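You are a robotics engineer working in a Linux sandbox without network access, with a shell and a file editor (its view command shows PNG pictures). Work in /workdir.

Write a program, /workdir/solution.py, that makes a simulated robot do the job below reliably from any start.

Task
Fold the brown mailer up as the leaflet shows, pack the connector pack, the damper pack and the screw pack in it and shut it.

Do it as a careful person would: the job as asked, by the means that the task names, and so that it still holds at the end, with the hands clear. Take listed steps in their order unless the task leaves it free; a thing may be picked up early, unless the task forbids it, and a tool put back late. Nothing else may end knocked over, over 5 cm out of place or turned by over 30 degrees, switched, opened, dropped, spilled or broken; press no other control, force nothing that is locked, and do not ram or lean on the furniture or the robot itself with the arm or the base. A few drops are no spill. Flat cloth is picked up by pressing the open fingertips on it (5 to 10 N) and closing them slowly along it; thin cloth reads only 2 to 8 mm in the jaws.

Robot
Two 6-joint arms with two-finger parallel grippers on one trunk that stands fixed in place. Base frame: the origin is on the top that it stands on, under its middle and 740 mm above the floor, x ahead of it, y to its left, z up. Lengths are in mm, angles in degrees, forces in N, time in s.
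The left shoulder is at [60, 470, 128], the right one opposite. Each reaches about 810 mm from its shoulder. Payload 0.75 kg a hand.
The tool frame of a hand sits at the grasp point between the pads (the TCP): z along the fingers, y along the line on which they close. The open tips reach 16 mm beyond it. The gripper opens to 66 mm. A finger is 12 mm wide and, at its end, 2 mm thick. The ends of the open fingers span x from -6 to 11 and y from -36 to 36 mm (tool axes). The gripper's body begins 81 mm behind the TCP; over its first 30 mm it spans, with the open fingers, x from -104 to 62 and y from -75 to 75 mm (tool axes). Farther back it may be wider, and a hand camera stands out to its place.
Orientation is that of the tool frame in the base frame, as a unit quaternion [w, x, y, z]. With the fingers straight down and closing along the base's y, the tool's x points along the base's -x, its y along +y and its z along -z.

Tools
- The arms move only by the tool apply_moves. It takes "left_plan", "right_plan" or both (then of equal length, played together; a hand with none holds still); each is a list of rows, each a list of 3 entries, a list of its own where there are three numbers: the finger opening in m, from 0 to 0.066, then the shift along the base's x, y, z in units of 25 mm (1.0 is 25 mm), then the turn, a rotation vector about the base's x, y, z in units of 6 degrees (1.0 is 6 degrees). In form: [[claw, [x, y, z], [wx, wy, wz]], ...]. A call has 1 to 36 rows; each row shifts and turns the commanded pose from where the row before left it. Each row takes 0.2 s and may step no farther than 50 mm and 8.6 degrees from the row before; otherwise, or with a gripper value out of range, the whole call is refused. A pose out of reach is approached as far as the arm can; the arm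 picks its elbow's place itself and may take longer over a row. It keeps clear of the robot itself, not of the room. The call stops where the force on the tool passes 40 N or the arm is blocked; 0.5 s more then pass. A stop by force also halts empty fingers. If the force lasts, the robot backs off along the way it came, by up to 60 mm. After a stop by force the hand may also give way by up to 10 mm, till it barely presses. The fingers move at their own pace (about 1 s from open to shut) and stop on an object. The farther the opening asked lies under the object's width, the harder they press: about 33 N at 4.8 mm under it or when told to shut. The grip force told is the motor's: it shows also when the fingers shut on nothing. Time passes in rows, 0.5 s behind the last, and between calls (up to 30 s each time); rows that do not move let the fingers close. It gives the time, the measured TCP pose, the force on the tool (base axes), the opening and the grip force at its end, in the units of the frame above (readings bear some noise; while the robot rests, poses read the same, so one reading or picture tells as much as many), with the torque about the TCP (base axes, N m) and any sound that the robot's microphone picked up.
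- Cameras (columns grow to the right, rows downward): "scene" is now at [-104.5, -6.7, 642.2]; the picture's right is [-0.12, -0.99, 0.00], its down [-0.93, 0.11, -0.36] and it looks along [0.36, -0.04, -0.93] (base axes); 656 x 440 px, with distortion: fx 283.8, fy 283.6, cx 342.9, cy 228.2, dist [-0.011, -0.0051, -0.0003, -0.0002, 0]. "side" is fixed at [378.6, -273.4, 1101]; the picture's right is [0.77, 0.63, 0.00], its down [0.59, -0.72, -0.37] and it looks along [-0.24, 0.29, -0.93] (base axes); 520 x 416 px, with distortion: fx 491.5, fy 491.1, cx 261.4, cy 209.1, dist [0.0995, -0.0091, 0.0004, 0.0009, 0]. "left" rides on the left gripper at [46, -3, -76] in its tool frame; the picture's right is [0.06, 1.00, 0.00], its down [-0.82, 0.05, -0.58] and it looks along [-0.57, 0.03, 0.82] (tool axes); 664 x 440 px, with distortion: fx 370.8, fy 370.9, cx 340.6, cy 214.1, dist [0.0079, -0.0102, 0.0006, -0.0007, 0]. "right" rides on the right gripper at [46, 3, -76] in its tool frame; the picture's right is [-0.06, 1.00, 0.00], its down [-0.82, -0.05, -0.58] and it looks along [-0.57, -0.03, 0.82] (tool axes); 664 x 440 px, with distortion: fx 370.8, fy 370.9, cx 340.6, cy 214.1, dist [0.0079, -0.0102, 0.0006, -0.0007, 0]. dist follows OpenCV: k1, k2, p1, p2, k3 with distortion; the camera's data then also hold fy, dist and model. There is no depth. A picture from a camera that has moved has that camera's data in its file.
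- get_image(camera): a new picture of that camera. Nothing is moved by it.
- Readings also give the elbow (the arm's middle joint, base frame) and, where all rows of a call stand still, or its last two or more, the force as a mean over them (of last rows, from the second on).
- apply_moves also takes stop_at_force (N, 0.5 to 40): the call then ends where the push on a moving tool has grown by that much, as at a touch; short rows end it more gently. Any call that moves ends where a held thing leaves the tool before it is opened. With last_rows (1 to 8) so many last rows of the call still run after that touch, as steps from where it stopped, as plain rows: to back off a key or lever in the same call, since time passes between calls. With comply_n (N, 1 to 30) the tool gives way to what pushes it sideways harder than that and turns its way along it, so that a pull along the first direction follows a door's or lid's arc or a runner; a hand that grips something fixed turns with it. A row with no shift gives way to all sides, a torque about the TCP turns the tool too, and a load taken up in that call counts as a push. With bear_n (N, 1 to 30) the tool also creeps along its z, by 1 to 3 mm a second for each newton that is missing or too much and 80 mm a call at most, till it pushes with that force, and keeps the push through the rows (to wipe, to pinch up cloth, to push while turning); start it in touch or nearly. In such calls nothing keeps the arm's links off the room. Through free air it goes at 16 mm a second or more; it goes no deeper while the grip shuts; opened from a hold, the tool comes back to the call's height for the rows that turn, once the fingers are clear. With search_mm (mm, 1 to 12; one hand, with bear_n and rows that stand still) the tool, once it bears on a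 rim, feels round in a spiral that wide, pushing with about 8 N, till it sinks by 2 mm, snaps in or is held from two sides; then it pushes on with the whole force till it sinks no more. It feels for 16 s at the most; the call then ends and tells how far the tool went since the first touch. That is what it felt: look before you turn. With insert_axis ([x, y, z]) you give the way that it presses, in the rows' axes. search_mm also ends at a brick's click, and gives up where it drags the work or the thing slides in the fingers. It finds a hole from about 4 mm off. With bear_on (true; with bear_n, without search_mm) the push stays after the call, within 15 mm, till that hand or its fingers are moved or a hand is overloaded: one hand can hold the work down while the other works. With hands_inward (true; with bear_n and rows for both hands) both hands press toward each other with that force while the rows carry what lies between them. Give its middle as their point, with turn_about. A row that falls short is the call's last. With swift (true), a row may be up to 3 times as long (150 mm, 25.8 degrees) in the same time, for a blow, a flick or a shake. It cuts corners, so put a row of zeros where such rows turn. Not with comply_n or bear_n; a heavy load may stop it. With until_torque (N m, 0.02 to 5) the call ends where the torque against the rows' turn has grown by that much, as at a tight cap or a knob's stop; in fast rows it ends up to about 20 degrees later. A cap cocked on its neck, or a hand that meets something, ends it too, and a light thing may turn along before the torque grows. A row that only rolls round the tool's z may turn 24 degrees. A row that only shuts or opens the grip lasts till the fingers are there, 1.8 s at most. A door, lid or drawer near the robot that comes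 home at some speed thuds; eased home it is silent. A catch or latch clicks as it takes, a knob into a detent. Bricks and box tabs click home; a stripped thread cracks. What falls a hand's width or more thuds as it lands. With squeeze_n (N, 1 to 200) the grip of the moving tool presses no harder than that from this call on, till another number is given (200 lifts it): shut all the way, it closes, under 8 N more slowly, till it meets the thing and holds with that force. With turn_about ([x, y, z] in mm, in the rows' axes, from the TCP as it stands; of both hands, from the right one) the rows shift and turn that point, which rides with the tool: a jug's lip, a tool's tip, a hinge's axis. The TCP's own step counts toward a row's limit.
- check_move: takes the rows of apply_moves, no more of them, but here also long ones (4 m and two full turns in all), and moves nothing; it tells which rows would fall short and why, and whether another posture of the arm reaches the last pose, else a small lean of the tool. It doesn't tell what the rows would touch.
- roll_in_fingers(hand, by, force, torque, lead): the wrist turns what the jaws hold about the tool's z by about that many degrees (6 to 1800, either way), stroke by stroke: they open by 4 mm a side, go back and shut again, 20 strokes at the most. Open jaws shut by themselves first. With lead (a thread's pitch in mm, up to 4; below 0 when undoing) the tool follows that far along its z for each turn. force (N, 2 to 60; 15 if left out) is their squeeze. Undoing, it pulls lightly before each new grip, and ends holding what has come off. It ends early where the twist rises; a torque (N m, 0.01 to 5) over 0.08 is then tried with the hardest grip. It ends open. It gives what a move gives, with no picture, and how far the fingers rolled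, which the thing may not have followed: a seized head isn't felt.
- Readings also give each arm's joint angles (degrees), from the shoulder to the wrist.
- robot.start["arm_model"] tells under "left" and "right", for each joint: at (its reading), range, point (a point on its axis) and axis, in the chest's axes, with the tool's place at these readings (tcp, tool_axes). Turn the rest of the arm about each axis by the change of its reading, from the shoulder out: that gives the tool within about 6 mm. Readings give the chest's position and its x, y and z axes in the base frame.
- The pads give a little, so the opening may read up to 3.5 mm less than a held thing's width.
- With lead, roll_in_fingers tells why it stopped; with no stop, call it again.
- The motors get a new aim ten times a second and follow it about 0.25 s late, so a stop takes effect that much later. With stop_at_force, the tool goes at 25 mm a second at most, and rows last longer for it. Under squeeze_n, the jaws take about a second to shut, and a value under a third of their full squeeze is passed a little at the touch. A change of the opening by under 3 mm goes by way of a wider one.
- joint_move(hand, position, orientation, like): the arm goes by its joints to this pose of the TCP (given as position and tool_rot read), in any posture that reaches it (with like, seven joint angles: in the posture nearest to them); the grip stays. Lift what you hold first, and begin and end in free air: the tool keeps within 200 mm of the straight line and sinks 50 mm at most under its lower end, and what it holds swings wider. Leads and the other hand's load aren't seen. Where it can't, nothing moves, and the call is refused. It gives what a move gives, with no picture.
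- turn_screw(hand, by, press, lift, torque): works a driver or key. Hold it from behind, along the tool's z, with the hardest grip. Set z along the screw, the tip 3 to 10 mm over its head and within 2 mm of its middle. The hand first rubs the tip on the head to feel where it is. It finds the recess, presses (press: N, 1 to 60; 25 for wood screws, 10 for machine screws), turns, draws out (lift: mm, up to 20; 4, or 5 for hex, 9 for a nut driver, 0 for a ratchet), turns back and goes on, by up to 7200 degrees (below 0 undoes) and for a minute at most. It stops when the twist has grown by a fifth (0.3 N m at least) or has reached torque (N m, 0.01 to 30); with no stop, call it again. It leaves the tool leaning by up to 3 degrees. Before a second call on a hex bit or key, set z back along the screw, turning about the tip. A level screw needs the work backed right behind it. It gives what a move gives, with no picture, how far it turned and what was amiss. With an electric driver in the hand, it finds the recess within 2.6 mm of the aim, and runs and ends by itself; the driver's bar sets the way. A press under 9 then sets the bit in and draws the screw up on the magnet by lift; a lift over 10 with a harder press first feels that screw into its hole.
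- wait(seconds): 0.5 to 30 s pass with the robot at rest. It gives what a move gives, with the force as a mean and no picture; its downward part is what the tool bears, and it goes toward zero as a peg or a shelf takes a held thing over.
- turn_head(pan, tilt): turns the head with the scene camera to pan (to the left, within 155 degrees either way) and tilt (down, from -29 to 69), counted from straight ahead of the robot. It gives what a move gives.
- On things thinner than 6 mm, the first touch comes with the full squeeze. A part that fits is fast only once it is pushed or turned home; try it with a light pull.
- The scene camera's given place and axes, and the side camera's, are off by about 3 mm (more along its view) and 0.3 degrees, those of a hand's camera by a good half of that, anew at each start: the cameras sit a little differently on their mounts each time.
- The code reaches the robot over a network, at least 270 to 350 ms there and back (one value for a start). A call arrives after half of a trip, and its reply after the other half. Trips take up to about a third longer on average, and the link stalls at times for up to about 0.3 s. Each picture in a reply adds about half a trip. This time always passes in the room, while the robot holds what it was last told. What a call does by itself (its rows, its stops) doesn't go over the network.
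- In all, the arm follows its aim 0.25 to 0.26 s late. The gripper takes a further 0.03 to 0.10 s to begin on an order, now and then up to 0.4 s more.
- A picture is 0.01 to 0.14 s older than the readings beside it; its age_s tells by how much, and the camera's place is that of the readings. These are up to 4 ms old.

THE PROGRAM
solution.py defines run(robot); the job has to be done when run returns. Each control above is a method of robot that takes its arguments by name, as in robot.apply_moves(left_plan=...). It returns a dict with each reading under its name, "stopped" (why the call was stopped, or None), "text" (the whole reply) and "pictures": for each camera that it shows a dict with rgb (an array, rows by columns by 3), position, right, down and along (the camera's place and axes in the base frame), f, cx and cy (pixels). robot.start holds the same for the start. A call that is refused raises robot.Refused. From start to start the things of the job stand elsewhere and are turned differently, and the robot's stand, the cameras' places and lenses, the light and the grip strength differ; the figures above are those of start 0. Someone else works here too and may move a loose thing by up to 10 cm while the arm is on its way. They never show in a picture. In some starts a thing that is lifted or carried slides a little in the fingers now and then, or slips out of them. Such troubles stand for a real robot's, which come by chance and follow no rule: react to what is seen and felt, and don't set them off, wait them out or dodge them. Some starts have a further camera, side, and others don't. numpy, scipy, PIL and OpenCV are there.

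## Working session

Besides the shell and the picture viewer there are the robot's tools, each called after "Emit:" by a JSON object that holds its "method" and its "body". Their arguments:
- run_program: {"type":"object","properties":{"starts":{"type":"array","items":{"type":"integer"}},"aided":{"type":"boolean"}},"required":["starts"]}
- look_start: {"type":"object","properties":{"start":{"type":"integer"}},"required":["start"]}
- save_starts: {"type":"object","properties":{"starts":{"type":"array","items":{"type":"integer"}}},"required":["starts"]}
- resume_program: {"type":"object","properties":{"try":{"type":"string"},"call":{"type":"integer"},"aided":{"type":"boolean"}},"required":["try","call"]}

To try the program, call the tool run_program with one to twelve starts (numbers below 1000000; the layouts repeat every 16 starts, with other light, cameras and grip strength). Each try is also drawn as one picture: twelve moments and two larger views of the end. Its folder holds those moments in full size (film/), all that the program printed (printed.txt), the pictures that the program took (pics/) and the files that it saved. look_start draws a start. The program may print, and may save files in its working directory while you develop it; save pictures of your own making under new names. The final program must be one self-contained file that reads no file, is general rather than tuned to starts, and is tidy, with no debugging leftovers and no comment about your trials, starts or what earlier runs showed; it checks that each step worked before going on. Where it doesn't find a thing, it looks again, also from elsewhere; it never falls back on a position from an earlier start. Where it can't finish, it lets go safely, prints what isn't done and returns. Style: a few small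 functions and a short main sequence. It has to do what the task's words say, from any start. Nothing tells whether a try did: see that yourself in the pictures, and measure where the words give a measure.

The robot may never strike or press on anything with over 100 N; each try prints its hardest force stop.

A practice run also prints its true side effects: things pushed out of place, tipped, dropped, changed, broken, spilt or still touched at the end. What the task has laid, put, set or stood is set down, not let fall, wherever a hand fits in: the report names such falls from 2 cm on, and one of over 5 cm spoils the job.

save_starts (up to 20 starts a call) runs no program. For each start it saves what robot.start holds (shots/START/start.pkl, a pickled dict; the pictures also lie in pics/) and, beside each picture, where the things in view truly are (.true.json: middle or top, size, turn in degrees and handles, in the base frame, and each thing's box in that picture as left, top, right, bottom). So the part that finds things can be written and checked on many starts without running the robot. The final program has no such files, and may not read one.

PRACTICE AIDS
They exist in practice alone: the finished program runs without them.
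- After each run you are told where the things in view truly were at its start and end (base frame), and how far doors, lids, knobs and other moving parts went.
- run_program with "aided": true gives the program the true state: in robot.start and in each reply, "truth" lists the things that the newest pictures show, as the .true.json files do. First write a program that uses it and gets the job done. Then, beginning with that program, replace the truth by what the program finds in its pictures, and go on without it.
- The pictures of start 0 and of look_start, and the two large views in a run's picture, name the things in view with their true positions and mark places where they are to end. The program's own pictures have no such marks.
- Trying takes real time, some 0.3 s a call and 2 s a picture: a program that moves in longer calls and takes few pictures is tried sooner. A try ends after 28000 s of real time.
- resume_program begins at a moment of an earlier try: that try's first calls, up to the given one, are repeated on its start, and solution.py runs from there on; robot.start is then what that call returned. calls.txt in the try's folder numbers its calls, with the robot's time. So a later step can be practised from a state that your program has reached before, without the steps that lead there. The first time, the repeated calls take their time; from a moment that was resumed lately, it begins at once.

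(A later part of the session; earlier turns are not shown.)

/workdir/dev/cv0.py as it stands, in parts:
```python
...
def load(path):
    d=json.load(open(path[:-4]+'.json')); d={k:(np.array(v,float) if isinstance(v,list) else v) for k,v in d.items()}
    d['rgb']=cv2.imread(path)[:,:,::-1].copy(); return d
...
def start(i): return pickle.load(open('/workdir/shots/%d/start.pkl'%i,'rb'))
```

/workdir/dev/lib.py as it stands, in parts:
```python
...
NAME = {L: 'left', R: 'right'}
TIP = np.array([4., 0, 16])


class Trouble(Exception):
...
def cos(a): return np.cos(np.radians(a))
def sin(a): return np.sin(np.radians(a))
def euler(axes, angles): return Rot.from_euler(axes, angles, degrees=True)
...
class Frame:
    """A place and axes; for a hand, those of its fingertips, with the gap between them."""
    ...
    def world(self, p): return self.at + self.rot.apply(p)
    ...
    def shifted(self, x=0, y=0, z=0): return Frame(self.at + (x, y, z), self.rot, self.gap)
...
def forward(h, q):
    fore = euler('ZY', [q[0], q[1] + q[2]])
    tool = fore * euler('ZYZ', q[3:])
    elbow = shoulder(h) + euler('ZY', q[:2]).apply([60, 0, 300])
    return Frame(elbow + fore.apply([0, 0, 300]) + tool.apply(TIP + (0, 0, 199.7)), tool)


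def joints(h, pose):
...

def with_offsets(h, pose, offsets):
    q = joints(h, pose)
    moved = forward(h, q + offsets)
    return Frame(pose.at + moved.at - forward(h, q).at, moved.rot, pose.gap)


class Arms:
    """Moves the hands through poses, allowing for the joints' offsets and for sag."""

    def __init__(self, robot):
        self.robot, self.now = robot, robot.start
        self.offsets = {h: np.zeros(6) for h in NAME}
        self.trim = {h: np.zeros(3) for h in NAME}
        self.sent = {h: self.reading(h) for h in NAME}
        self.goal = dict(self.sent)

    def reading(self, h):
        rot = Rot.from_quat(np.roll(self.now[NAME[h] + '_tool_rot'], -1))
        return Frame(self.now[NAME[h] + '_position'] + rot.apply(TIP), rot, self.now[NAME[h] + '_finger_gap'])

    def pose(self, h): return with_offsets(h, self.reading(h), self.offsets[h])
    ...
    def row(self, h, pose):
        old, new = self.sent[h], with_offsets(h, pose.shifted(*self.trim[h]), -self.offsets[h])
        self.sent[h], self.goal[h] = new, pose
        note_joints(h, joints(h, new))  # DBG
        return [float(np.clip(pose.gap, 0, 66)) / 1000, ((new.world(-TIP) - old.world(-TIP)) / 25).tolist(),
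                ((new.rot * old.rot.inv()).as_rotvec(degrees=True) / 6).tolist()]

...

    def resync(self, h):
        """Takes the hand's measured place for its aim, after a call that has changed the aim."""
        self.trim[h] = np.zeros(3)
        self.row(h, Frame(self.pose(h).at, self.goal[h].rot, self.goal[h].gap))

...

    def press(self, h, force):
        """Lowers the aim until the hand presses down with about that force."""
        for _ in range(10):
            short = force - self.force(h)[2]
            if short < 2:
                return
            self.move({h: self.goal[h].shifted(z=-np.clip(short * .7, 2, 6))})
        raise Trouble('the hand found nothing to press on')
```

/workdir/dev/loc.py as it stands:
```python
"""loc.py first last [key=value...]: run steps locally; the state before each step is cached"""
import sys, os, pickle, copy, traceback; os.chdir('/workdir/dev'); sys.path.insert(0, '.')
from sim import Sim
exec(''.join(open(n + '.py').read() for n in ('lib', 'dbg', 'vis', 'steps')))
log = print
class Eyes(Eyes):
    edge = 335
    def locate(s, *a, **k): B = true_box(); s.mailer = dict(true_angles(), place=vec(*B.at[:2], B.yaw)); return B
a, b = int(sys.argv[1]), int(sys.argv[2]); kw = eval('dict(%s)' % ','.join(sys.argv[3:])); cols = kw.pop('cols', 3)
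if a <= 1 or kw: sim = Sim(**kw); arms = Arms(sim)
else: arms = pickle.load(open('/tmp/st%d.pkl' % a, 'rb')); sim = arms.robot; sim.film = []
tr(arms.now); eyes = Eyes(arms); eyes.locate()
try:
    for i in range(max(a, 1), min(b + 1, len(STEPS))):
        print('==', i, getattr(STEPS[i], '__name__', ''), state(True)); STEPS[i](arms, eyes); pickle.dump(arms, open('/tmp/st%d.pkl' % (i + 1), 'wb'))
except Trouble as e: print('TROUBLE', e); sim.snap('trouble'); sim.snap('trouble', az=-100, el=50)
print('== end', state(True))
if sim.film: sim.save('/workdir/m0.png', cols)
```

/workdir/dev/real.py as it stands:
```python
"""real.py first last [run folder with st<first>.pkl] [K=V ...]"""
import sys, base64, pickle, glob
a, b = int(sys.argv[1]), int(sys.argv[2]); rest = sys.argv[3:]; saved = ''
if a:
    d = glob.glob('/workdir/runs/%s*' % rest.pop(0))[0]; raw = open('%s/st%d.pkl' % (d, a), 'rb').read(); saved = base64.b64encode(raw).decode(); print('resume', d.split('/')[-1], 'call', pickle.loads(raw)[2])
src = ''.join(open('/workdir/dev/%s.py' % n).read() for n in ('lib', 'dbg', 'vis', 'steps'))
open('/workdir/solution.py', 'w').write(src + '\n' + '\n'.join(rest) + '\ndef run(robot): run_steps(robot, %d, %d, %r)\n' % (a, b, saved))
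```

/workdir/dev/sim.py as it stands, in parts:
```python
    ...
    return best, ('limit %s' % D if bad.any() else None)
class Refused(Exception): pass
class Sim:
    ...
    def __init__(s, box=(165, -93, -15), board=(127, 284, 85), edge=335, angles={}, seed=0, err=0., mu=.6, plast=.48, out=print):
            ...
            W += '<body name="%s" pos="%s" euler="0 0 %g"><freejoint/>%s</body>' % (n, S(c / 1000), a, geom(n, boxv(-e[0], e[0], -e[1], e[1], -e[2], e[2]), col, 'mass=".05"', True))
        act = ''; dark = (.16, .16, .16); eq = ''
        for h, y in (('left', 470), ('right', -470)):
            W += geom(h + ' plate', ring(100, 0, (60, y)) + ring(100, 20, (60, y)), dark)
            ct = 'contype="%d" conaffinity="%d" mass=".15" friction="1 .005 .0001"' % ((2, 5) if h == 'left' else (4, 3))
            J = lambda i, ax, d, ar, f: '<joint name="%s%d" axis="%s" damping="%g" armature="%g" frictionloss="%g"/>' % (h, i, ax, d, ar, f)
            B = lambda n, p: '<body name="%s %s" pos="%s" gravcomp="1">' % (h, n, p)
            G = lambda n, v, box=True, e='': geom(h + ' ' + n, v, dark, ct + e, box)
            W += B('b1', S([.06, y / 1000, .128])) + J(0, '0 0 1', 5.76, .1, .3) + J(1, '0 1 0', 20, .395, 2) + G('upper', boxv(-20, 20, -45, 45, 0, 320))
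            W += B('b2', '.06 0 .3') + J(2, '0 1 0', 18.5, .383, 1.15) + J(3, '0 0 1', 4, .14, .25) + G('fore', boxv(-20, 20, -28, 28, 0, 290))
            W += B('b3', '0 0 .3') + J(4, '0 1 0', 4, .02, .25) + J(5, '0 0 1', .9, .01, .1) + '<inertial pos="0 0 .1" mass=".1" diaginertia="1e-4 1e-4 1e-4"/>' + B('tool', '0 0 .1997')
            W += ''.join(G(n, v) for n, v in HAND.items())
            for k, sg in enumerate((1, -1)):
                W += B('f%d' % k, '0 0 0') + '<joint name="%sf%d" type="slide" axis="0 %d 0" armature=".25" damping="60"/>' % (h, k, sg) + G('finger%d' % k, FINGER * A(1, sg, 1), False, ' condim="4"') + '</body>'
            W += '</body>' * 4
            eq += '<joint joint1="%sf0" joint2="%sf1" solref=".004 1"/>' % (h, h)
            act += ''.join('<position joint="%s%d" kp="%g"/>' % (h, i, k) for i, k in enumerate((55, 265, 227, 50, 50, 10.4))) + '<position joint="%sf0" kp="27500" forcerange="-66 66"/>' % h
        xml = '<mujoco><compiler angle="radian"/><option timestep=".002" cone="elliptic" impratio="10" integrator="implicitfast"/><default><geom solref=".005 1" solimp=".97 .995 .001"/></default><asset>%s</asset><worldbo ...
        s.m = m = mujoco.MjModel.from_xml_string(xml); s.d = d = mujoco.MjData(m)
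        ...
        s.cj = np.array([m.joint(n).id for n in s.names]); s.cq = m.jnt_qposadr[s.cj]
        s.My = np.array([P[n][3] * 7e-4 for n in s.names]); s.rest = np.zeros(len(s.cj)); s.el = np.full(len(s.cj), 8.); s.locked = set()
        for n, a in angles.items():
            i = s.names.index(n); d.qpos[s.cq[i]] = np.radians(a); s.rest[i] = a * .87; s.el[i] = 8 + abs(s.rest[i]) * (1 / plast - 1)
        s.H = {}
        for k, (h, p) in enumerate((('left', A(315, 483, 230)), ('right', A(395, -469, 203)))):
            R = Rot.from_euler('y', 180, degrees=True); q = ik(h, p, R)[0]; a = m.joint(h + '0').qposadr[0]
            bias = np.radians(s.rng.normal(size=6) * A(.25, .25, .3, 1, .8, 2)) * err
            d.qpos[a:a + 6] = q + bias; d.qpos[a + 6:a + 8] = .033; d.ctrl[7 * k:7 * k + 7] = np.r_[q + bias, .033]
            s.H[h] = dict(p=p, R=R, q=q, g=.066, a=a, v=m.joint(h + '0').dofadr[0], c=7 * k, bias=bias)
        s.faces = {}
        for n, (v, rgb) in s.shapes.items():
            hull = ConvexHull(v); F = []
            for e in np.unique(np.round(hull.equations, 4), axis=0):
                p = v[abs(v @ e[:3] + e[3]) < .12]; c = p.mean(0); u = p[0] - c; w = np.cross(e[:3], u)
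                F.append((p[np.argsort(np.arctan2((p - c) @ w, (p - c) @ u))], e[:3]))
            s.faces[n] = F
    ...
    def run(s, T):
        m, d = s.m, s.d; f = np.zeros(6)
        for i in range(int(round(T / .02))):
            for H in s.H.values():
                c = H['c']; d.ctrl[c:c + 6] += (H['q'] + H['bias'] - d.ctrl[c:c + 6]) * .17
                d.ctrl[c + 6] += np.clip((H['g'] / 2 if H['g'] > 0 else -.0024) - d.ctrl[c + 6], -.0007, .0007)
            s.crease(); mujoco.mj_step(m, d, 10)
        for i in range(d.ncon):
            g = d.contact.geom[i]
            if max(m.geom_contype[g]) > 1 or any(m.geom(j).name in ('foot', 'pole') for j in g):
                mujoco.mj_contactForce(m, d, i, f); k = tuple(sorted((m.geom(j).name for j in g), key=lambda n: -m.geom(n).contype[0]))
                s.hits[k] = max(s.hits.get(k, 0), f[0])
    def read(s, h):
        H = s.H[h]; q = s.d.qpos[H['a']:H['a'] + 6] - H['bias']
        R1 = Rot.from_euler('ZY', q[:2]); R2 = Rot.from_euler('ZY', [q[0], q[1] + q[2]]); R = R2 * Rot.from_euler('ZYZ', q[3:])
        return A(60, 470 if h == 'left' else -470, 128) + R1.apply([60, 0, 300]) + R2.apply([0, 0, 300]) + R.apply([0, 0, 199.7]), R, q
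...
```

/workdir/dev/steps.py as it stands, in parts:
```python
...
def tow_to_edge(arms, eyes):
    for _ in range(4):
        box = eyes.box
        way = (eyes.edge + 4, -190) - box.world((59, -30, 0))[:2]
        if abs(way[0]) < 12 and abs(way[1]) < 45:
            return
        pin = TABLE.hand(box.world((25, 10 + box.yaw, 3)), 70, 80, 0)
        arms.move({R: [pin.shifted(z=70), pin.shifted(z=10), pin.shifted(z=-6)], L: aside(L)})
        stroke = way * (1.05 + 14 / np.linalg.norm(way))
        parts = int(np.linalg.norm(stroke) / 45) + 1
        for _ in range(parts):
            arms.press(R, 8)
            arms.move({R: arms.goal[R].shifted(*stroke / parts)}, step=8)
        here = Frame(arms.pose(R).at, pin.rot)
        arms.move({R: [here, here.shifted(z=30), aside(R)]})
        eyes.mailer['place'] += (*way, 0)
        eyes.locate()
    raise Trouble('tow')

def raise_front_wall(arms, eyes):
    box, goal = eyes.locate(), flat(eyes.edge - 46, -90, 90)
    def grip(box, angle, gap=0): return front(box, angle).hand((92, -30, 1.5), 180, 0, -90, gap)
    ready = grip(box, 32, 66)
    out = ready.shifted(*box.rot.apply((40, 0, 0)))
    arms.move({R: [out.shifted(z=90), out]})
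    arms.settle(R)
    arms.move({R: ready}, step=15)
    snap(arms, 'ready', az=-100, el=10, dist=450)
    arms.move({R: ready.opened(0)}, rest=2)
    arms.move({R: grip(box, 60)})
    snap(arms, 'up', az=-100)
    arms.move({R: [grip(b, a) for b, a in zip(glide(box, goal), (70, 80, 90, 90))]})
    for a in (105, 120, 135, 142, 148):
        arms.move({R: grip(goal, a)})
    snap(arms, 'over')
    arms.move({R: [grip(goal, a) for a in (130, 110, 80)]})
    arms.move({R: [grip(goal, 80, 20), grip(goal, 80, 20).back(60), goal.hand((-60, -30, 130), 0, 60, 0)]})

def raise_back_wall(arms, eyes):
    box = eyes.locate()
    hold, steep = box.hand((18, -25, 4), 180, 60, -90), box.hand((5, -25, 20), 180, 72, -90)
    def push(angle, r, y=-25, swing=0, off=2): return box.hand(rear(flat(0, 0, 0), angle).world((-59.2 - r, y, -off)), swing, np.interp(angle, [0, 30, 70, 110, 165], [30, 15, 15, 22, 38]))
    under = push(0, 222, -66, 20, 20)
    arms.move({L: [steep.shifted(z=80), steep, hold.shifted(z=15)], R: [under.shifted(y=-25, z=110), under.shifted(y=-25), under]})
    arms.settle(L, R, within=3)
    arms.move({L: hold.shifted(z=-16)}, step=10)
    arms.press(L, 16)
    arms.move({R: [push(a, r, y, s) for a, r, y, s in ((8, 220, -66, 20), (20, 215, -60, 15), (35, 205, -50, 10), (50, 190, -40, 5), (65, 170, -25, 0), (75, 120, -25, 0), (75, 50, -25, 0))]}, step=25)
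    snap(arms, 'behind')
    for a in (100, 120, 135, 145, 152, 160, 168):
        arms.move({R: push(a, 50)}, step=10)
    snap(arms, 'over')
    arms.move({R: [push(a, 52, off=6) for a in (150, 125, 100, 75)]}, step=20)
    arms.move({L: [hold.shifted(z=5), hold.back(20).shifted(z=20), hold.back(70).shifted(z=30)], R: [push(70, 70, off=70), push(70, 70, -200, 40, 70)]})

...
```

View /workdir/start0/pics/000_side.png

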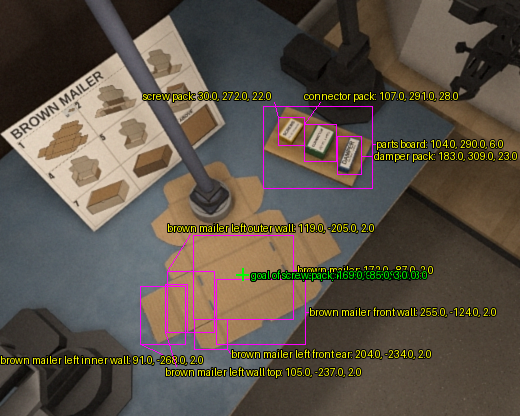

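```bash
cd /workdir; ls runs; cat runs/018_start6/log.txt | cut -c1-200; tail -20 solution.py
```

```text
002_start6
003_start6
004_start6
005_start6
006_start9
007_start6
008_start6
009_start6
010_start6
011_start6
012_start6
013_start6
014_start22
014_start27
014_start7
015_start4
015_start6
016_start6
017_start6
018_start6
019_start21
019_start6
== 3 raise_back_wall call 55 fw=78 box=290,-89,2/90/0
  see 0 [291.9 -90.4  90.3] err [ 1.9 -1.4  0.3] q 0.93
100 l(12 -21 4) e(1 5 -15) r2 F(-5 -3 1) g0 r(-288 -64 -16) e(2 -1 4) r1 F(0 0 1) g0 | fw=75 box=291,-83,2/91/0
101 l(15 -26 10) e(6 0 -9) r3 F(-1 0 -2) g0 r(-289 -63 -18) e(1 0 2) r1 F(1 -1 1) g0 | box=291,-82,2/91/0
102 l(9 -29 21) e(0 -3 2) r2 F(0 1 -1) g0 r(-290 -63 -21) e(1 0 -1) r1 F(0 0 1) g0 | 
104 l(4 -31 8) e(-5 -5 20) r1 F(0 0 2) g0 | 
105 l(4 -30 4) e(-5 -5 22) r1 F(1 0 4) g0 | box=292,-82,2/91/0
106 l(4 -31 4) e(-7 -6 28) r1 F(3 1 8) g0 | box=292,-84,2/91/0
107 l(5 -31 4) e(-9 -6 33) r1 F(4 1 12) g0 | box=293,-86,2/91/0
108 l(5 -31 4) e(-10 -7 36) r2 F(5 3 14) g0 | box=293,-87,1/91/0
113 r(-86 -25 45) e(-7 -3 -3) r1 F(-6 2 3) g0 | bw=66 box=294,-87,1/91/0
  # behind 
115 r(-66 -24 41) e(-9 -2 -10) r2 F(-6 -1 1) g0 | bw=87
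116 r(-48 -24 38) e(-7 -2 -8) r2 F(-3 0 1) g0 | bw=111
117 r(-41 -24 35) e(-11 -3 -4) r2 F(-17 8 12) g0 | bw=121 lid=-18 box=295,-87,1/91/0
119 r(-35 -25 31) e(-10 -4 -2) r2 F(-15 6 12) g0 | bw=134 lid=-41 box=295,-86,1/91/0
120 r(-32 -25 29) e(-11 -4 1) r2 F(-18 9 17) g0 | Lbe=-5 Rbe=-5 bw=138 lid=-48 box=296,-86,1/91/0
121 r(-30 -25 26) e(-11 -6 5) r2 F(-22 11 24) g0 | Lbe=-16 Rbe=-16 bw=143 lid=-56 box=298,-85,1/91/0
122 r(-28 -25 24) e(-11 -8 9) r3 F(-25 13 27) g0 | Lbe=-27 Rbe=-27 bw=147 lid=-62 box=299,-84,1/91/0
  # over Lbe=-30 Rbe=-30 box=300,-84,1/91/0
125 r(-86 -18 48) e(0 -3 -2) r1 F(0 -1 1) g0 | Lbe=-13 Rbe=-13 bw=80 lid=-28
128 l(34 -29 98) e(-7 -5 3) r2 F(-5 -2 0) g0 r(-169 -192 37) e(-1 1 -5) r2 F(0 6 2) g0 | bw=73 box=294,-79,2/92/0
== 4 take_front_wall call 76 Lbe=-13 Rbe=-13 bw=73 fw=74 lid=-28 box=294,-79,2/92/0
  see 1 [295.7 -81.9  91.4] err [ 1.7 -2.9 -0.6] fw 72(74) bw 74(73) lid -30(-28) q 0.83
130 l(78 71 89) e(-5 -3 8) r2 F(-5 -1 0) g40 | 
131 l(83 71 82) e(0 -3 0) r2 F(-4 0 0) g40 | 
132 l(83 74 82) e(0 1 0) r2 F(-3 -1 0) g40 | 
136 l(59 62 42) e(2 1 9) r1 F(4 0 0) g2 | bw=71 fw=88 box=295,-78,2/92/0
140 l(61 61 42) e(-3 3 10) r1 F(0 4 1) g2 | bw=69 box=270,-48,2/26/0
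141 l(60 62 42) e(-3 0 15) r0 F(0 2 5) g2 | box=271,-51,2/25/0
142 l(60 61 41) e(-3 0 18) r0 F(0 3 10) g2 | 
  # turned 
== 5 step call 85 Lbe=-12 Rbe=-13 bw=69 fw=87 lid=-28 box=271,-51,2/25/0
  see 2 [271.7 -53.2  25.2] err [ 0.7 -2.2  0.2] bw 69(69) lid -29(-28) q 0.89
148 r(-98 -136 18) e(-4 -2 -2) r1 F(-2 0 1) g0 | 
149 r(-94 -135 18) e(0 0 -2) r1 F(-2 1 0) g0 | 
152 r(-19 -101 18) e(-2 -2 -2) r1 F(-3 -1 2) g0 | Rbe=86 bw=78
155 r(-38 -59 18) e(4 -2 -2) r1 F(-3 -1 0) g0 | Rbe=151 bw=66 box=271,-52,2/25/0
  # ear 
158 r(-16 -175 73) e(0 2 -9) r2 F(0 -1 -2) g0 | Rbe=79
   !! joints {-1: array([ 23.1,  68.7,  19.6,  45.3, 120.5, -22.3])}
160 r(95 -131 5) e(0 2 -15) r2 F(7 0 -2) g0 | 
161 r(94 -134 15) e(-1 -1 -5) r3 F(0 0 -2) g0 | 
162 r(96 -133 21) e(1 0 1) r2 F(1 0 -2) g0 | 
166 r(29 -103 30) e(5 -4 10) r1 F(4 -1 0) g0 | Rfe=81 box=268,-52,2/23/0
168 r(42 -60 28) e(3 -4 8) r1 F(1 -1 -2) g0 | Rfe=164 box=273,-52,2/26/0
  # ear 
172 r(15 -176 89) e(2 1 8) r2 F(0 0 -2) g0 | Rfe=87
== 6 <lambda> call 99 Lbe=-12 Rbe=79 Rfe=87 bw=66 fw=87 lid=-28 box=273,-52,2/26/0
  see 3 [274.2 -54.4  25.9] err [ 1.2 -2.4 -0.1] bw 66(66) lid -29(-28) Rbe 79(79) Rfe 97(87) q 0.92 0.43
175 r(10 -207 -11) e(3 1 14) r2 F(2 -1 -1) g0 | Row=2
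179 r(11 -105 115) e(3 -1 8) r2 F(1 -1 -1) g0 | Rbe=86 Rfe=89 Riw=6 Row=82 Rwt=7
  # up 
182 r(11 -96 91) e(3 -3 10) r2 F(0 -1 1) g48 | Rbe=92 Riw=14 Row=90 Rwt=16
184 r(11 -84 80) e(4 -2 18) r1 F(-2 0 3) g47 | Rbe=97 Rwt=45
  # roll box=273,-52,2/25/0
186 r(13 -81 72) e(4 1 20) r1 F(-2 0 4) g45 | Rbe=94 Riw=21 Row=88 Rwt=56
187 r(12 -81 69) e(4 4 27) r1 F(-5 -1 14) g39 | Rbe=96 Riw=30 Rwt=54 box=273,-52,2/26/0
  # roll 
189 r(12 -84 67) e(4 5 32) r2 F(-8 -2 18) g29 | Rbe=98 Riw=42 Row=90 Rwt=50
190 r(13 -90 65) e(5 7 35) r2 F(-7 -2 21) g16 | Rbe=94 Rfe=93 Riw=84 Rwt=32
197 r(13 -91 65) e(6 6 35) r2 F(-7 -2 21) g14 | Rbe=92 Riw=105 Rwt=17 box=274,-52,2/26/0
  # shut 
== end call 114 Lbe=-12 Rbe=92 Rfe=93 Riw=105 Row=90 Rwt=17 bw=66 fw=87 lid=-28 box=274,-52,2/26/0
    def step(arms, eyes):
        box = eyes.locate('back', 'lid')
        for end in (-1, 1): fold_ear(arms, box, h, end)
    return step
def side(h): return lambda arms, eyes: roll_side(arms, eyes.locate('back', 'lid', ('back ear', h), ('front ear', h), hands=(h,)), h)

STEPS = [survey, tow_to_edge, raise_front_wall, raise_back_wall, take_front_wall, ears(R), side(R)]

def wander(arms, eyes):
    rng = np.random.default_rng(1); arms.move({h: aside(h) for h in NAME})
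    for i in range(60):
        P = {}
        for h in NAME:
            while True:
                q0 = joints(h, arms.goal[h]); q = q0 + rng.normal(size=6) * vec(10, 14, 22, 25, 18, 25) * (1 if i % 3 else .08); p = forward(h, q)
                if 200 < p.at[0] < 450 and 130 < p.at[1] * h < 400 and 130 < p.at[2] < 260 and p.rot.apply([0, 0, 1])[2] < -.1 and p.back(200).at[1] * h > 130 and 25 < q[4] < 118 and abs(q[3]) < 130 and abs(q[5]) < 160 and q[1] < 62 and 30 < q[2] < 155: break
            P[h] = p
        arms.move(P)
STEPS = [wander]
def run(robot): run_steps(robot, 0, 0, '')
```

```bash
cd /workdir/dev; cat > /tmp/sag2.py <<'E'
exec(open('lib.py').read()+open('dbg.py').read()); import glob
np.set_printoptions(precision=2)
D=[]
for f in sorted(glob.glob('../runs/019*/hist.pkl')):
  H=pickle.load(open(f,'rb'))
  for h in NAME:
    ev=[e for e in H if e[1]==h]
    rows=[];ends=[];M=[];F=[]
    for a in ev:
        if a[0]=='row': rows.append(a[2])
        elif not ends or ends[-1]!=len(rows)-1: ends.append(len(rows)-1); M.append(a[2]);F.append(a[3])
    rows=np.array(rows);Q=rows[ends];M=np.array(M)
    def lev(fn): return np.array([[(fn(q+u*.5)-fn(q-u*.5))*57.3/1000 for u in np.eye(6)] for q in Q])
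    LE=lev(lambda q:euler('ZY', q[:2]).apply([60, 0, 300])[2]);LW=lev(lambda q:forward(h,q).world((-4,0,-215.7))[2])
    LZ=lev(lambda q:forward(h,q).rot.apply((0,0,100))[2]);LX=lev(lambda q:forward(h,q).rot.apply((100,0,0))[2])
    # sensitivity to const offsets
    S=[]
    for q in Q:
        p=forward(h,q); t=p.world(-TIP); s=[]
        for u in np.eye(6):
            r=p.rot*Rot.from_rotvec(u[3:]*.1,degrees=True); s.append((joints(h,Frame(t+u[:3]*.1+r.apply(TIP),r))-q)*10)
        S.append(np.array(s).T)
    D.append((h,rows,ends,Q,M,LE,LW,LZ,LX,np.array(S)))
def res(x):
    out=[]
    for k,(h,rows,ends,Q,M,LE,LW,LZ,LX,S) in enumerate(D):
        w=abs(x[:6]); s=rows[0].copy(); P=[]
        for r in rows: s=np.clip(s,r-w,r+w); P.append(s-r)
        P=np.array(P)[ends]
        g=(x[11]*LE+x[12]*LW+LZ+x[13]*LX)*np.r_[0,x[6:11]]
        out.append(M-Q-P-g-S@x[14+6*k:20+6*k])
    return np.array(out)
x0=np.r_[.3,.55,.45,.3,.3,.3,-1,-1,-5,-5,-10,1,1,0,np.zeros(24)]
r=least_squares(lambda x:res(x).ravel(),x0,loss='soft_l1',f_scale=.1,diff_step=None)
x=r.x;print(x[:6],x[6:11],x[11:14]);print(x[14:].reshape(4,6));print(np.sqrt((res(x)**2).mean(1)))
e=res(x)
for k,(h,rows,ends,Q,M,*_) in enumerate(D):
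    raw=np.array([forward(h,m).at-forward(h,q).at for q,m in zip(Q,M)]); new=np.array([forward(h,m).at-forward(h,m-d).at for d,m in zip(e[k],M)])
    print(np.sqrt((raw**2).mean(0)),np.sqrt((new**2).mean(0)),abs(new).max(0))
print(e[0][:20])
E
python3 /tmp/sag2.py
```

```text
[-0.12  0.51  0.43  0.24  0.22  0.2 ] [    -1.61     -1.18     -4.64     -2.43 -83850.43] [ 0.45  1.17 -0.  ]
[[-0.47 -0.1   5.68  0.18 -0.78 -0.05]
 [ 0.92  0.21  4.93 -0.1  -0.93  0.11]
 [ 0.43  0.18  4.01  0.17 -0.69 -0.03]
 [ 1.13  0.14  5.2  -0.03 -0.96  0.06]]
[[0.13 0.15 0.14 0.22 0.19 0.23]
 [0.13 0.16 0.15 0.17 0.17 0.22]
 [0.11 0.15 0.17 0.22 0.17 0.24]
 [0.12 0.17 0.16 0.14 0.16 0.22]]
[2.31 1.29 3.43] [0.64 0.5  0.97] [1.43 1.57 2.39]
[1.89 1.22 2.93] [0.49 0.64 0.84] [1.3  1.75 2.25]
[2.03 1.52 4.16] [0.56 0.6  0.87] [1.85 1.85 2.45]
[1.89 1.17 2.99] [0.62 0.52 0.94] [1.72 1.37 2.42]
[[ 0.   -0.21  0.34 -0.1  -0.27  0.32]
 [ 0.17 -0.    0.11 -0.25 -0.11  0.57]
 [ 0.11 -0.04  0.06 -0.13  0.01  0.08]
 [-0.19 -0.08  0.08  0.22 -0.14 -0.08]
 [-0.03  0.15  0.21  0.07  0.08  0.1 ]
 [ 0.11 -0.07  0.26 -0.01 -0.34  0.1 ]
 [-0.02  0.14 -0.1  -0.02  0.02  0.22]
 [ 0.03  0.07 -0.   -0.18 -0.21 -0.21]
 [-0.07  0.11 -0.08  0.14  0.01  0.24]
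 [-0.11 -0.15  0.22 -0.09 -0.23 -0.14]
 [ 0.01 -0.2   0.1  -0.   -0.06  0.2 ]
 [-0.06 -0.16  0.07 -0.06  0.06  0.08]
 [-0.1  -0.16 -0.06  0.09  0.03  0.21]
 [-0.11 -0.06  0.11  0.12  0.03  0.  ]
 [ 0.12 -0.06 -0.01 -0.14  0.04 -0.12]
 [ 0.13 -0.1  -0.1  -0.12 -0.11 -0.  ]
 [-0.01 -0.03 -0.31 -0.02 -0.03 -0.01]
 [-0.07  0.02 -0.22  0.07  0.11  0.34]
 [ 0.09  0.29 -0.02 -0.23 -0.07  0.02]
 [ 0.11  0.05 -0.17  0.02  0.12  0.4 ]]
```

```bash
cd /workdir/dev; cp lib.py lib2.py; python3 - <<'E'
s=open('lib.py').read()
s=s.replace('''TIP = np.array([4., 0, 16])
''','''TIP = np.array([4., 0, 16])
PLAY = np.array([.12, .5, .43, .24, .22, .2])
''')
s=s.replace('''def with_offsets(''','''def droop(q):
    """By how many degrees each joint gives way under the arm's own weight."""
    _, a, b, c, d, _ = (q + np.eye(7, 6)).T
    height = 486 * cos(a) - 97 * sin(a) + (351 + 100 * cos(d)) * cos(a + b) - 100 * sin(a + b) * sin(d) * cos(c)
    return (height[6] - height[:6]) * (0, .092, .068, .266, .139, 0)


def with_offsets(''')
s=s.replace('''allowing for the joints' offsets and for sag."""''','''allowing for the joints' offsets, droop and friction."""''')
s=s.replace('''        self.trim = {h: np.zeros(3) for h in NAME}
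        self.sent = {h: self.reading(h) for h in NAME}
        self.goal = dict(self.sent)
''','''        self.lead = {h: np.zeros(6) for h in NAME}
        self.goal = {h: self.reading(h) for h in NAME}
        self.sent = {h: with_offsets(h, pose, -droop(joints(h, pose))) for h, pose in self.goal.items()}
''')
s=s.replace('''        old, new = self.sent[h], with_offsets(h, pose.shifted(*self.trim[h]), -self.offsets[h])
''','''        q = joints(h, pose)
        self.lead[h] = np.clip(self.lead[h] + 2 * (q - joints(h, self.goal[h])), -PLAY, PLAY)
        old, new = self.sent[h], with_offsets(h, pose, self.lead[h] - droop(q) - self.offsets[h])
''')
a=s.index('    def resync'); b=s.index('    def press')
s=s[:a]+s[b:]
open('lib.py','w').write(s)
s=open('sim.py').read()
s=s.replace("J(0, '0 0 1', 5.76, .1, .3) + J(1, '0 1 0', 20, .395, 2)","J(0, '0 0 1', 5.76, .1, .15) + J(1, '0 1 0', 20, .395, 2.35)").replace("J(2, '0 1 0', 18.5, .383, 1.15)","J(2, '0 1 0', 18.5, .383, 1.7)").replace("J(5, '0 0 1', .9, .01, .1)","J(5, '0 0 1', .9, .01, .05)")
s=s.replace("d.ctrl[c:c + 6] += (H['q'] + H['bias'] - d.ctrl","d.ctrl[c:c + 6] += (H['q'] + sag(H['q']) + H['bias'] - d.ctrl")
s=s.replace("d.qpos[a:a + 6] = q + bias;","d.qpos[a:a + 6] = q + bias + sag(q);").replace("np.r_[q + bias, .033]","np.r_[q + bias + sag(q), .033]")
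s=s.replace("class Refused(","""def sag(q):
    _, a, b, c, d, _ = (q + np.eye(7, 6) * .01745).T; cos, sin = np.cos, np.sin
    height = 486 * cos(a) - 97 * sin(a) + (351 + 100 * cos(d)) * cos(a + b) - 100 * sin(a + b) * sin(d) * cos(c)
    return np.radians((height[6] - height[:6]) * (0, .092, .068, .266, .139, 0))
class Refused(""")
open('sim.py','w').write(s)
E
cat > /tmp/t.py <<'E'
exec(open('lib.py').read()+open('dbg.py').read())
np.set_printoptions(precision=2)
class Rb: pass
for n in (6,5):
    r=Rb(); r.start=pickle.load(open('../shots/%d/start.pkl'%n,'rb')); a=Arms(r)
    for h in NAME: print(a.sent[h].world(-TIP)-a.goal[h].world(-TIP),(a.goal[h].rot.inv()*a.sent[h].rot).as_rotvec(degrees=True))
E
python3 /tmp/t.py
```

```text
[ 0.26 -0.03  4.19] [ 0.15 -0.85 -0.  ]
[0.68 0.01 6.05] [-0.   -1.07  0.  ]
[-0.78  0.19  4.05] [ 0.19 -0.84 -0.  ]
[0.69 0.01 6.05] [-0.   -1.07  0.  ]
```

```bash
cd /workdir/dev; sed -i '/arms.settle/d' steps.py; sed -i 's/for a in (100, 120, 135, 145, 152, 160, 168):/for a in (100, 120, 135, 145, 152):/' steps.py; time python3 loc.py 1 6 cols=4 | cut -c1-200
```

```text
== 1 tow_to_edge box=165,-93,1/-15/0
4 r(25 -5 4) e(0 0 7) r0 F(2 -8 23) g0 l(39 376 169) e(0 0 -1) r0 F(0 1 1) g0 | 
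6 r(26 -5 4) e(-30 7 7) r3 F(-11 -2 17) g0 | box=173,-93,1/-15/0
8 r(30 -5 4) e(-22 12 7) r2 F(-9 0 13) g0 | box=214,-105,1/-15/0
9 r(33 -6 4) e(-22 13 7) r2 F(-8 0 14) g0 | box=248,-118,1/-15/0
11 r(35 -6 4) e(-18 13 7) r2 F(-7 0 12) g0 | box=285,-133,1/-15/0
14 r(47 -118 170) e(0 0 0) r0 F(1 5 0) g0 | box=285,-134,1/-15/0
== 2 raise_front_wall box=285,-134,1/-15/0
   !! joints {-1: array([ 23.5,  48.7,  50.4,  39.8, 124.2, 137.5])}
20 r(127 -30 19) e(0 0 0) r0 F(1 0 2) g66 | 
21 r(89 -31 19) e(1 0 0) r0 F(5 3 -1) g66 | box=284,-133,2/-15/0
24 r(100 -30 25) e(-3 2 6) r1 F(2 1 1) g2 | fw=30 box=270,-128,1/-15/0
25 r(84 -31 40) e(-7 2 10) r2 F(-1 0 11) g2 | fw=58 box=270,-128,1/-14/0
29 r(60 -30 45) e(-9 -22 10) r3 F(-4 -2 8) g2 | fw=90 box=308,-99,1/88/0
31 r(48 -30 43) e(-7 -18 10) r2 F(-5 -3 10) g2 | fw=105 box=306,-94,1/89/0
32 r(38 -29 38) e(-2 -13 8) r2 F(-2 -3 7) g2 | Lfe=-5 Rfe=-5 fw=120 box=302,-87,1/89/0
34 r(30 -30 31) e(0 -7 7) r1 F(3 -4 5) g2 | Lfe=-23 Rfe=-23 fw=135 box=296,-83,1/89/0
35 r(26 -30 27) e(2 -3 6) r1 F(1 -2 6) g2 | Lfe=-30 Rfe=-30 fw=142 box=292,-81,1/90/0
36 r(23 -30 24) e(2 -2 5) r1 F(3 -1 5) g2 | Lfe=-35 Rfe=-35 fw=148 box=291,-80,1/90/0
39 r(65 -30 42) e(5 -2 9) r2 F(0 0 6) g2 | Lfe=-16 Rfe=-16 fw=82 box=291,-85,1/90/0
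44 r(-64 -28 130) e(0 0 0) r0 F(4 -2 1) g0 | fw=78 box=291,-86,1/90/0
== 3 raise_back_wall Lfe=-16 Rfe=-16 fw=78 box=291,-86,1/90/0
48 l(18 -25 19) e(0 0 0) r0 F(-4 -2 -1) g0 r(-282 -67 -18) e(-1 -1 2) r0 F(-1 -2 0) g0 | 
49 l(16 -25 4) e(-3 -1 16) r1 F(7 3 16) g0 | fw=71 box=292,-87,2/90/1
54 r(-77 -29 51) e(-3 -4 2) r1 F(-6 2 5) g0 | Lfe=-11 bw=75 box=292,-87,2/89/0
55 r(-57 -30 51) e(-4 -5 -1) r1 F(-4 0 -2) g0 | bw=97 box=292,-87,1/89/0
   !! HIT left rail/lid 0.3
57 r(-40 -30 47) e(-4 -5 0) r1 F(-6 0 -1) g0 | Lbe=-2 Rbe=-2 bw=114
   !! HIT left rail/lid 2.3
58 r(-32 -30 43) e(-7 -6 3) r1 F(-13 5 6) g0 | Lbe=-11 Rbe=-11 bw=125 lid=-20 box=293,-87,1/89/0
   !! HIT left rail/lid 2.1
59 r(-27 -30 38) e(-7 -7 5) r1 F(-13 5 9) g0 | Lbe=-23 Rbe=-23 bw=135 lid=-36 box=293,-86,1/89/0
   !! HIT left rail/lid 2.0
60 r(-21 -31 33) e(-5 -8 5) r1 F(-11 4 9) g0 | Lbe=-32 Rbe=-32 bw=143 lid=-50
   !! HIT left rail/lid 1.6, right lump/tuck flap 0.1
62 r(-79 -24 49) e(0 0 0) r0 F(1 0 2) g0 | Lbe=-14 Rbe=-14 bw=79 lid=-21
   !! HIT right lump/tuck flap 0.2
65 l(50 -24 94) e(0 0 0) r0 F(-4 -2 -1) g0 r(-153 -199 43) e(0 0 0) r0 F(-2 8 2) g0 | bw=69 box=292,-83,2/90/1
== 4 take_front_wall Lbe=-14 Lfe=-10 Rbe=-14 Rfe=-15 bw=69 fw=71 lid=-21 box=292,-83,2/90/1
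67 l(86 76 81) e(0 0 0) r0 F(-4 -3 1) g40 | 
70 l(61 62 32) e(0 0 0) r0 F(5 1 0) g2 | Lbe=-10 bw=64 fw=87 box=292,-84,2/90/1
74 l(61 62 32) e(1 0 0) r0 F(0 1 2) g2 | Rbe=-5 bw=56 lid=-24 box=269,-50,3/25/1
75 l(61 62 31) e(1 -1 4) r0 F(0 3 10) g2 | Lbe=-8 Rbe=-8 box=269,-51,2/25/1
== 5 step Lbe=-8 Lfe=-10 Rbe=-8 Rfe=-15 bw=56 fw=88 lid=-24 box=269,-51,2/25/1
79 r(-95 -134 20) e(1 -2 0) r1 F(-4 -5 4) g0 | box=270,-51,2/25/1
83 r(-19 -98 19) e(0 -1 -1) r0 F(-4 -3 2) g0 | Rbe=90 bw=72 box=270,-51,1/25/0
85 r(-36 -59 20) e(3 -3 0) r1 F(-2 -2 1) g0 | Rbe=149 bw=61 box=268,-51,2/24/1
88 r(-16 -176 82) e(0 0 0) r0 F(0 1 -2) g0 | Lbe=-6 Rbe=79 box=268,-51,2/25/0
   !! joints {-1: array([ 22.9,  61.9,  29.7,  44.5, 116.5, -27.4])}
90 r(95 -132 20) e(0 0 0) r0 F(8 0 -1) g0 | 
94 r(21 -102 21) e(3 -4 1) r1 F(5 -1 -1) g0 | Rfe=85
96 r(42 -59 20) e(1 -3 0) r0 F(-3 -3 1) g0 | Rfe=163 box=269,-50,1/25/0
99 r(17 -177 82) e(0 0 0) r0 F(0 2 -2) g0 | Rfe=87 box=269,-50,2/25/0
== 6 <lambda> Lbe=-6 Lfe=-11 Rbe=79 Rfe=87 bw=60 fw=87 lid=-23 box=269,-50,2/25/0
101 r(8 -205 -24) e(0 0 1) r0 F(2 -2 -2) g0 | 
105 r(8 -105 106) e(1 -3 -1) r0 F(-1 -2 -2) g0 | Rbe=87 Rfe=89 Riw=4 Row=84 Rwt=5 box=269,-49,2/25/0
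107 r(11 -95 84) e(2 -3 3) r1 F(-1 -3 1) g48 | Lbe=-8 Rbe=92 Riw=8 Row=90 Rwt=27 box=268,-49,2/25/1
108 r(10 -81 65) e(2 0 3) r1 F(-3 -3 4) g47 | Lbe=-6 Rbe=97 Riw=25 Rwt=57 box=268,-49,2/25/0
110 r(11 -80 56) e(2 1 5) r1 F(-3 -3 5) g44 | Riw=47 Rwt=54 box=268,-49,1/25/0
111 r(11 -84 47) e(3 0 5) r1 F(-2 -2 5) g38 | Rbe=92 Riw=78 Rwt=47 bw=62
112 r(12 -86 43) e(3 2 8) r1 F(-1 -2 9) g29 | Rbe=89 Riw=97 Row=88 Rwt=43
113 r(12 -93 39) e(3 3 9) r1 F(-1 1 10) g13 | Riw=126
115 r(12 -96 37) e(4 2 8) r1 F(0 -10 10) g7 | Riw=130 Row=90 Rwt=50 box=268,-48,2/25/0
== end Lbe=-6 Lfe=-11 Rbe=90 Rfe=90 Riw=130 Row=90 Rwt=50 bw=62 fw=87 lid=-23 box=268,-48,2/25/0
real	0m9.948s
user	0m10.042s
sys	0m0.072s
```

View /workdir/m0.png

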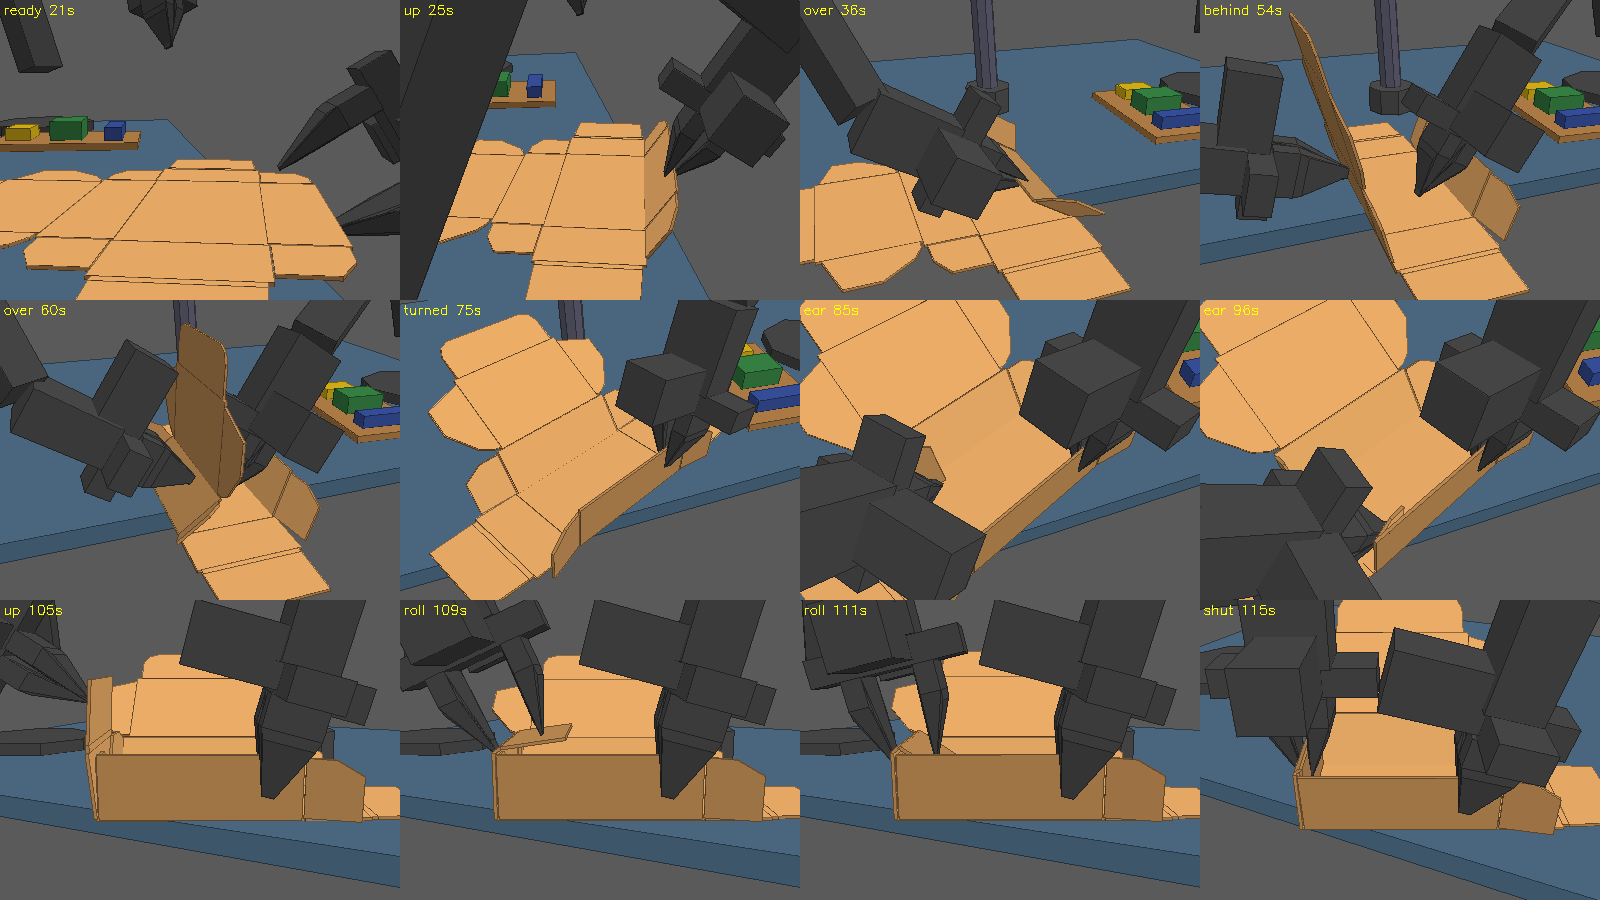

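```bash
cd /workdir/dev; sed -i 's/for a in (105, 120, 135, 142, 148):/for a in (120, 135, 142):/; s/pin.shifted(z=-6)/pin.shifted(z=-3)/; s/for a in (100, 120, 135, 145, 152):/for a in (120, 135, 145, 150):/' steps.py; python3 - <<'E'
import json,glob
for n in range(16):
    f=glob.glob('/workdir/shots/%d/**/*scene.true.json'%n,recursive=True)[0]; T=json.load(open(f)); T=T if isinstance(T,list) else T.get('things',T)
    m=[t for t in T if t['name']=='brown mailer'][0]; b=[t for t in T if t['name']=='parts board'][0]
    print(n,[round(x) for x in m['centre'][:2]],round((m['yaw']-90+65)%180-65),[round(x) for x in b['centre'][:2]],round(b['yaw']),end=' | ')
E
python3 real.py 0 6
```

```text
0 [172, -87] -24 [104, 290] 104 | 1 [180, -43] -24 [138, 334] 87 | 2 [168, -78] 28 [113, 255] 107 | 3 [179, -29] -12 [123, 268] 100 | 4 [181, -98] 20 [133, 288] 96 | 5 [152, -108] -20 [132, 282] 86 | 6 [165, -93] -15 [127, 284] 85 | 7 [183, -49] 7 [127, 287] 87 | 8 [175, -41] 23 [120, 303] 84 | 9 [175, -96] -26 [138, 306] 82 | 10 [165, -93] -35 [155, 262] 87 | 11 [179, -80] 20 [97, 315] 90 | 12 [174, -61] -23 [117, 282] 122 | 13 [181, -66] 19 [145, 280] 109 | Traceback (most recent call last):
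  File "<stdin>", line 4, in <module>
IndexError: list index out of range
```

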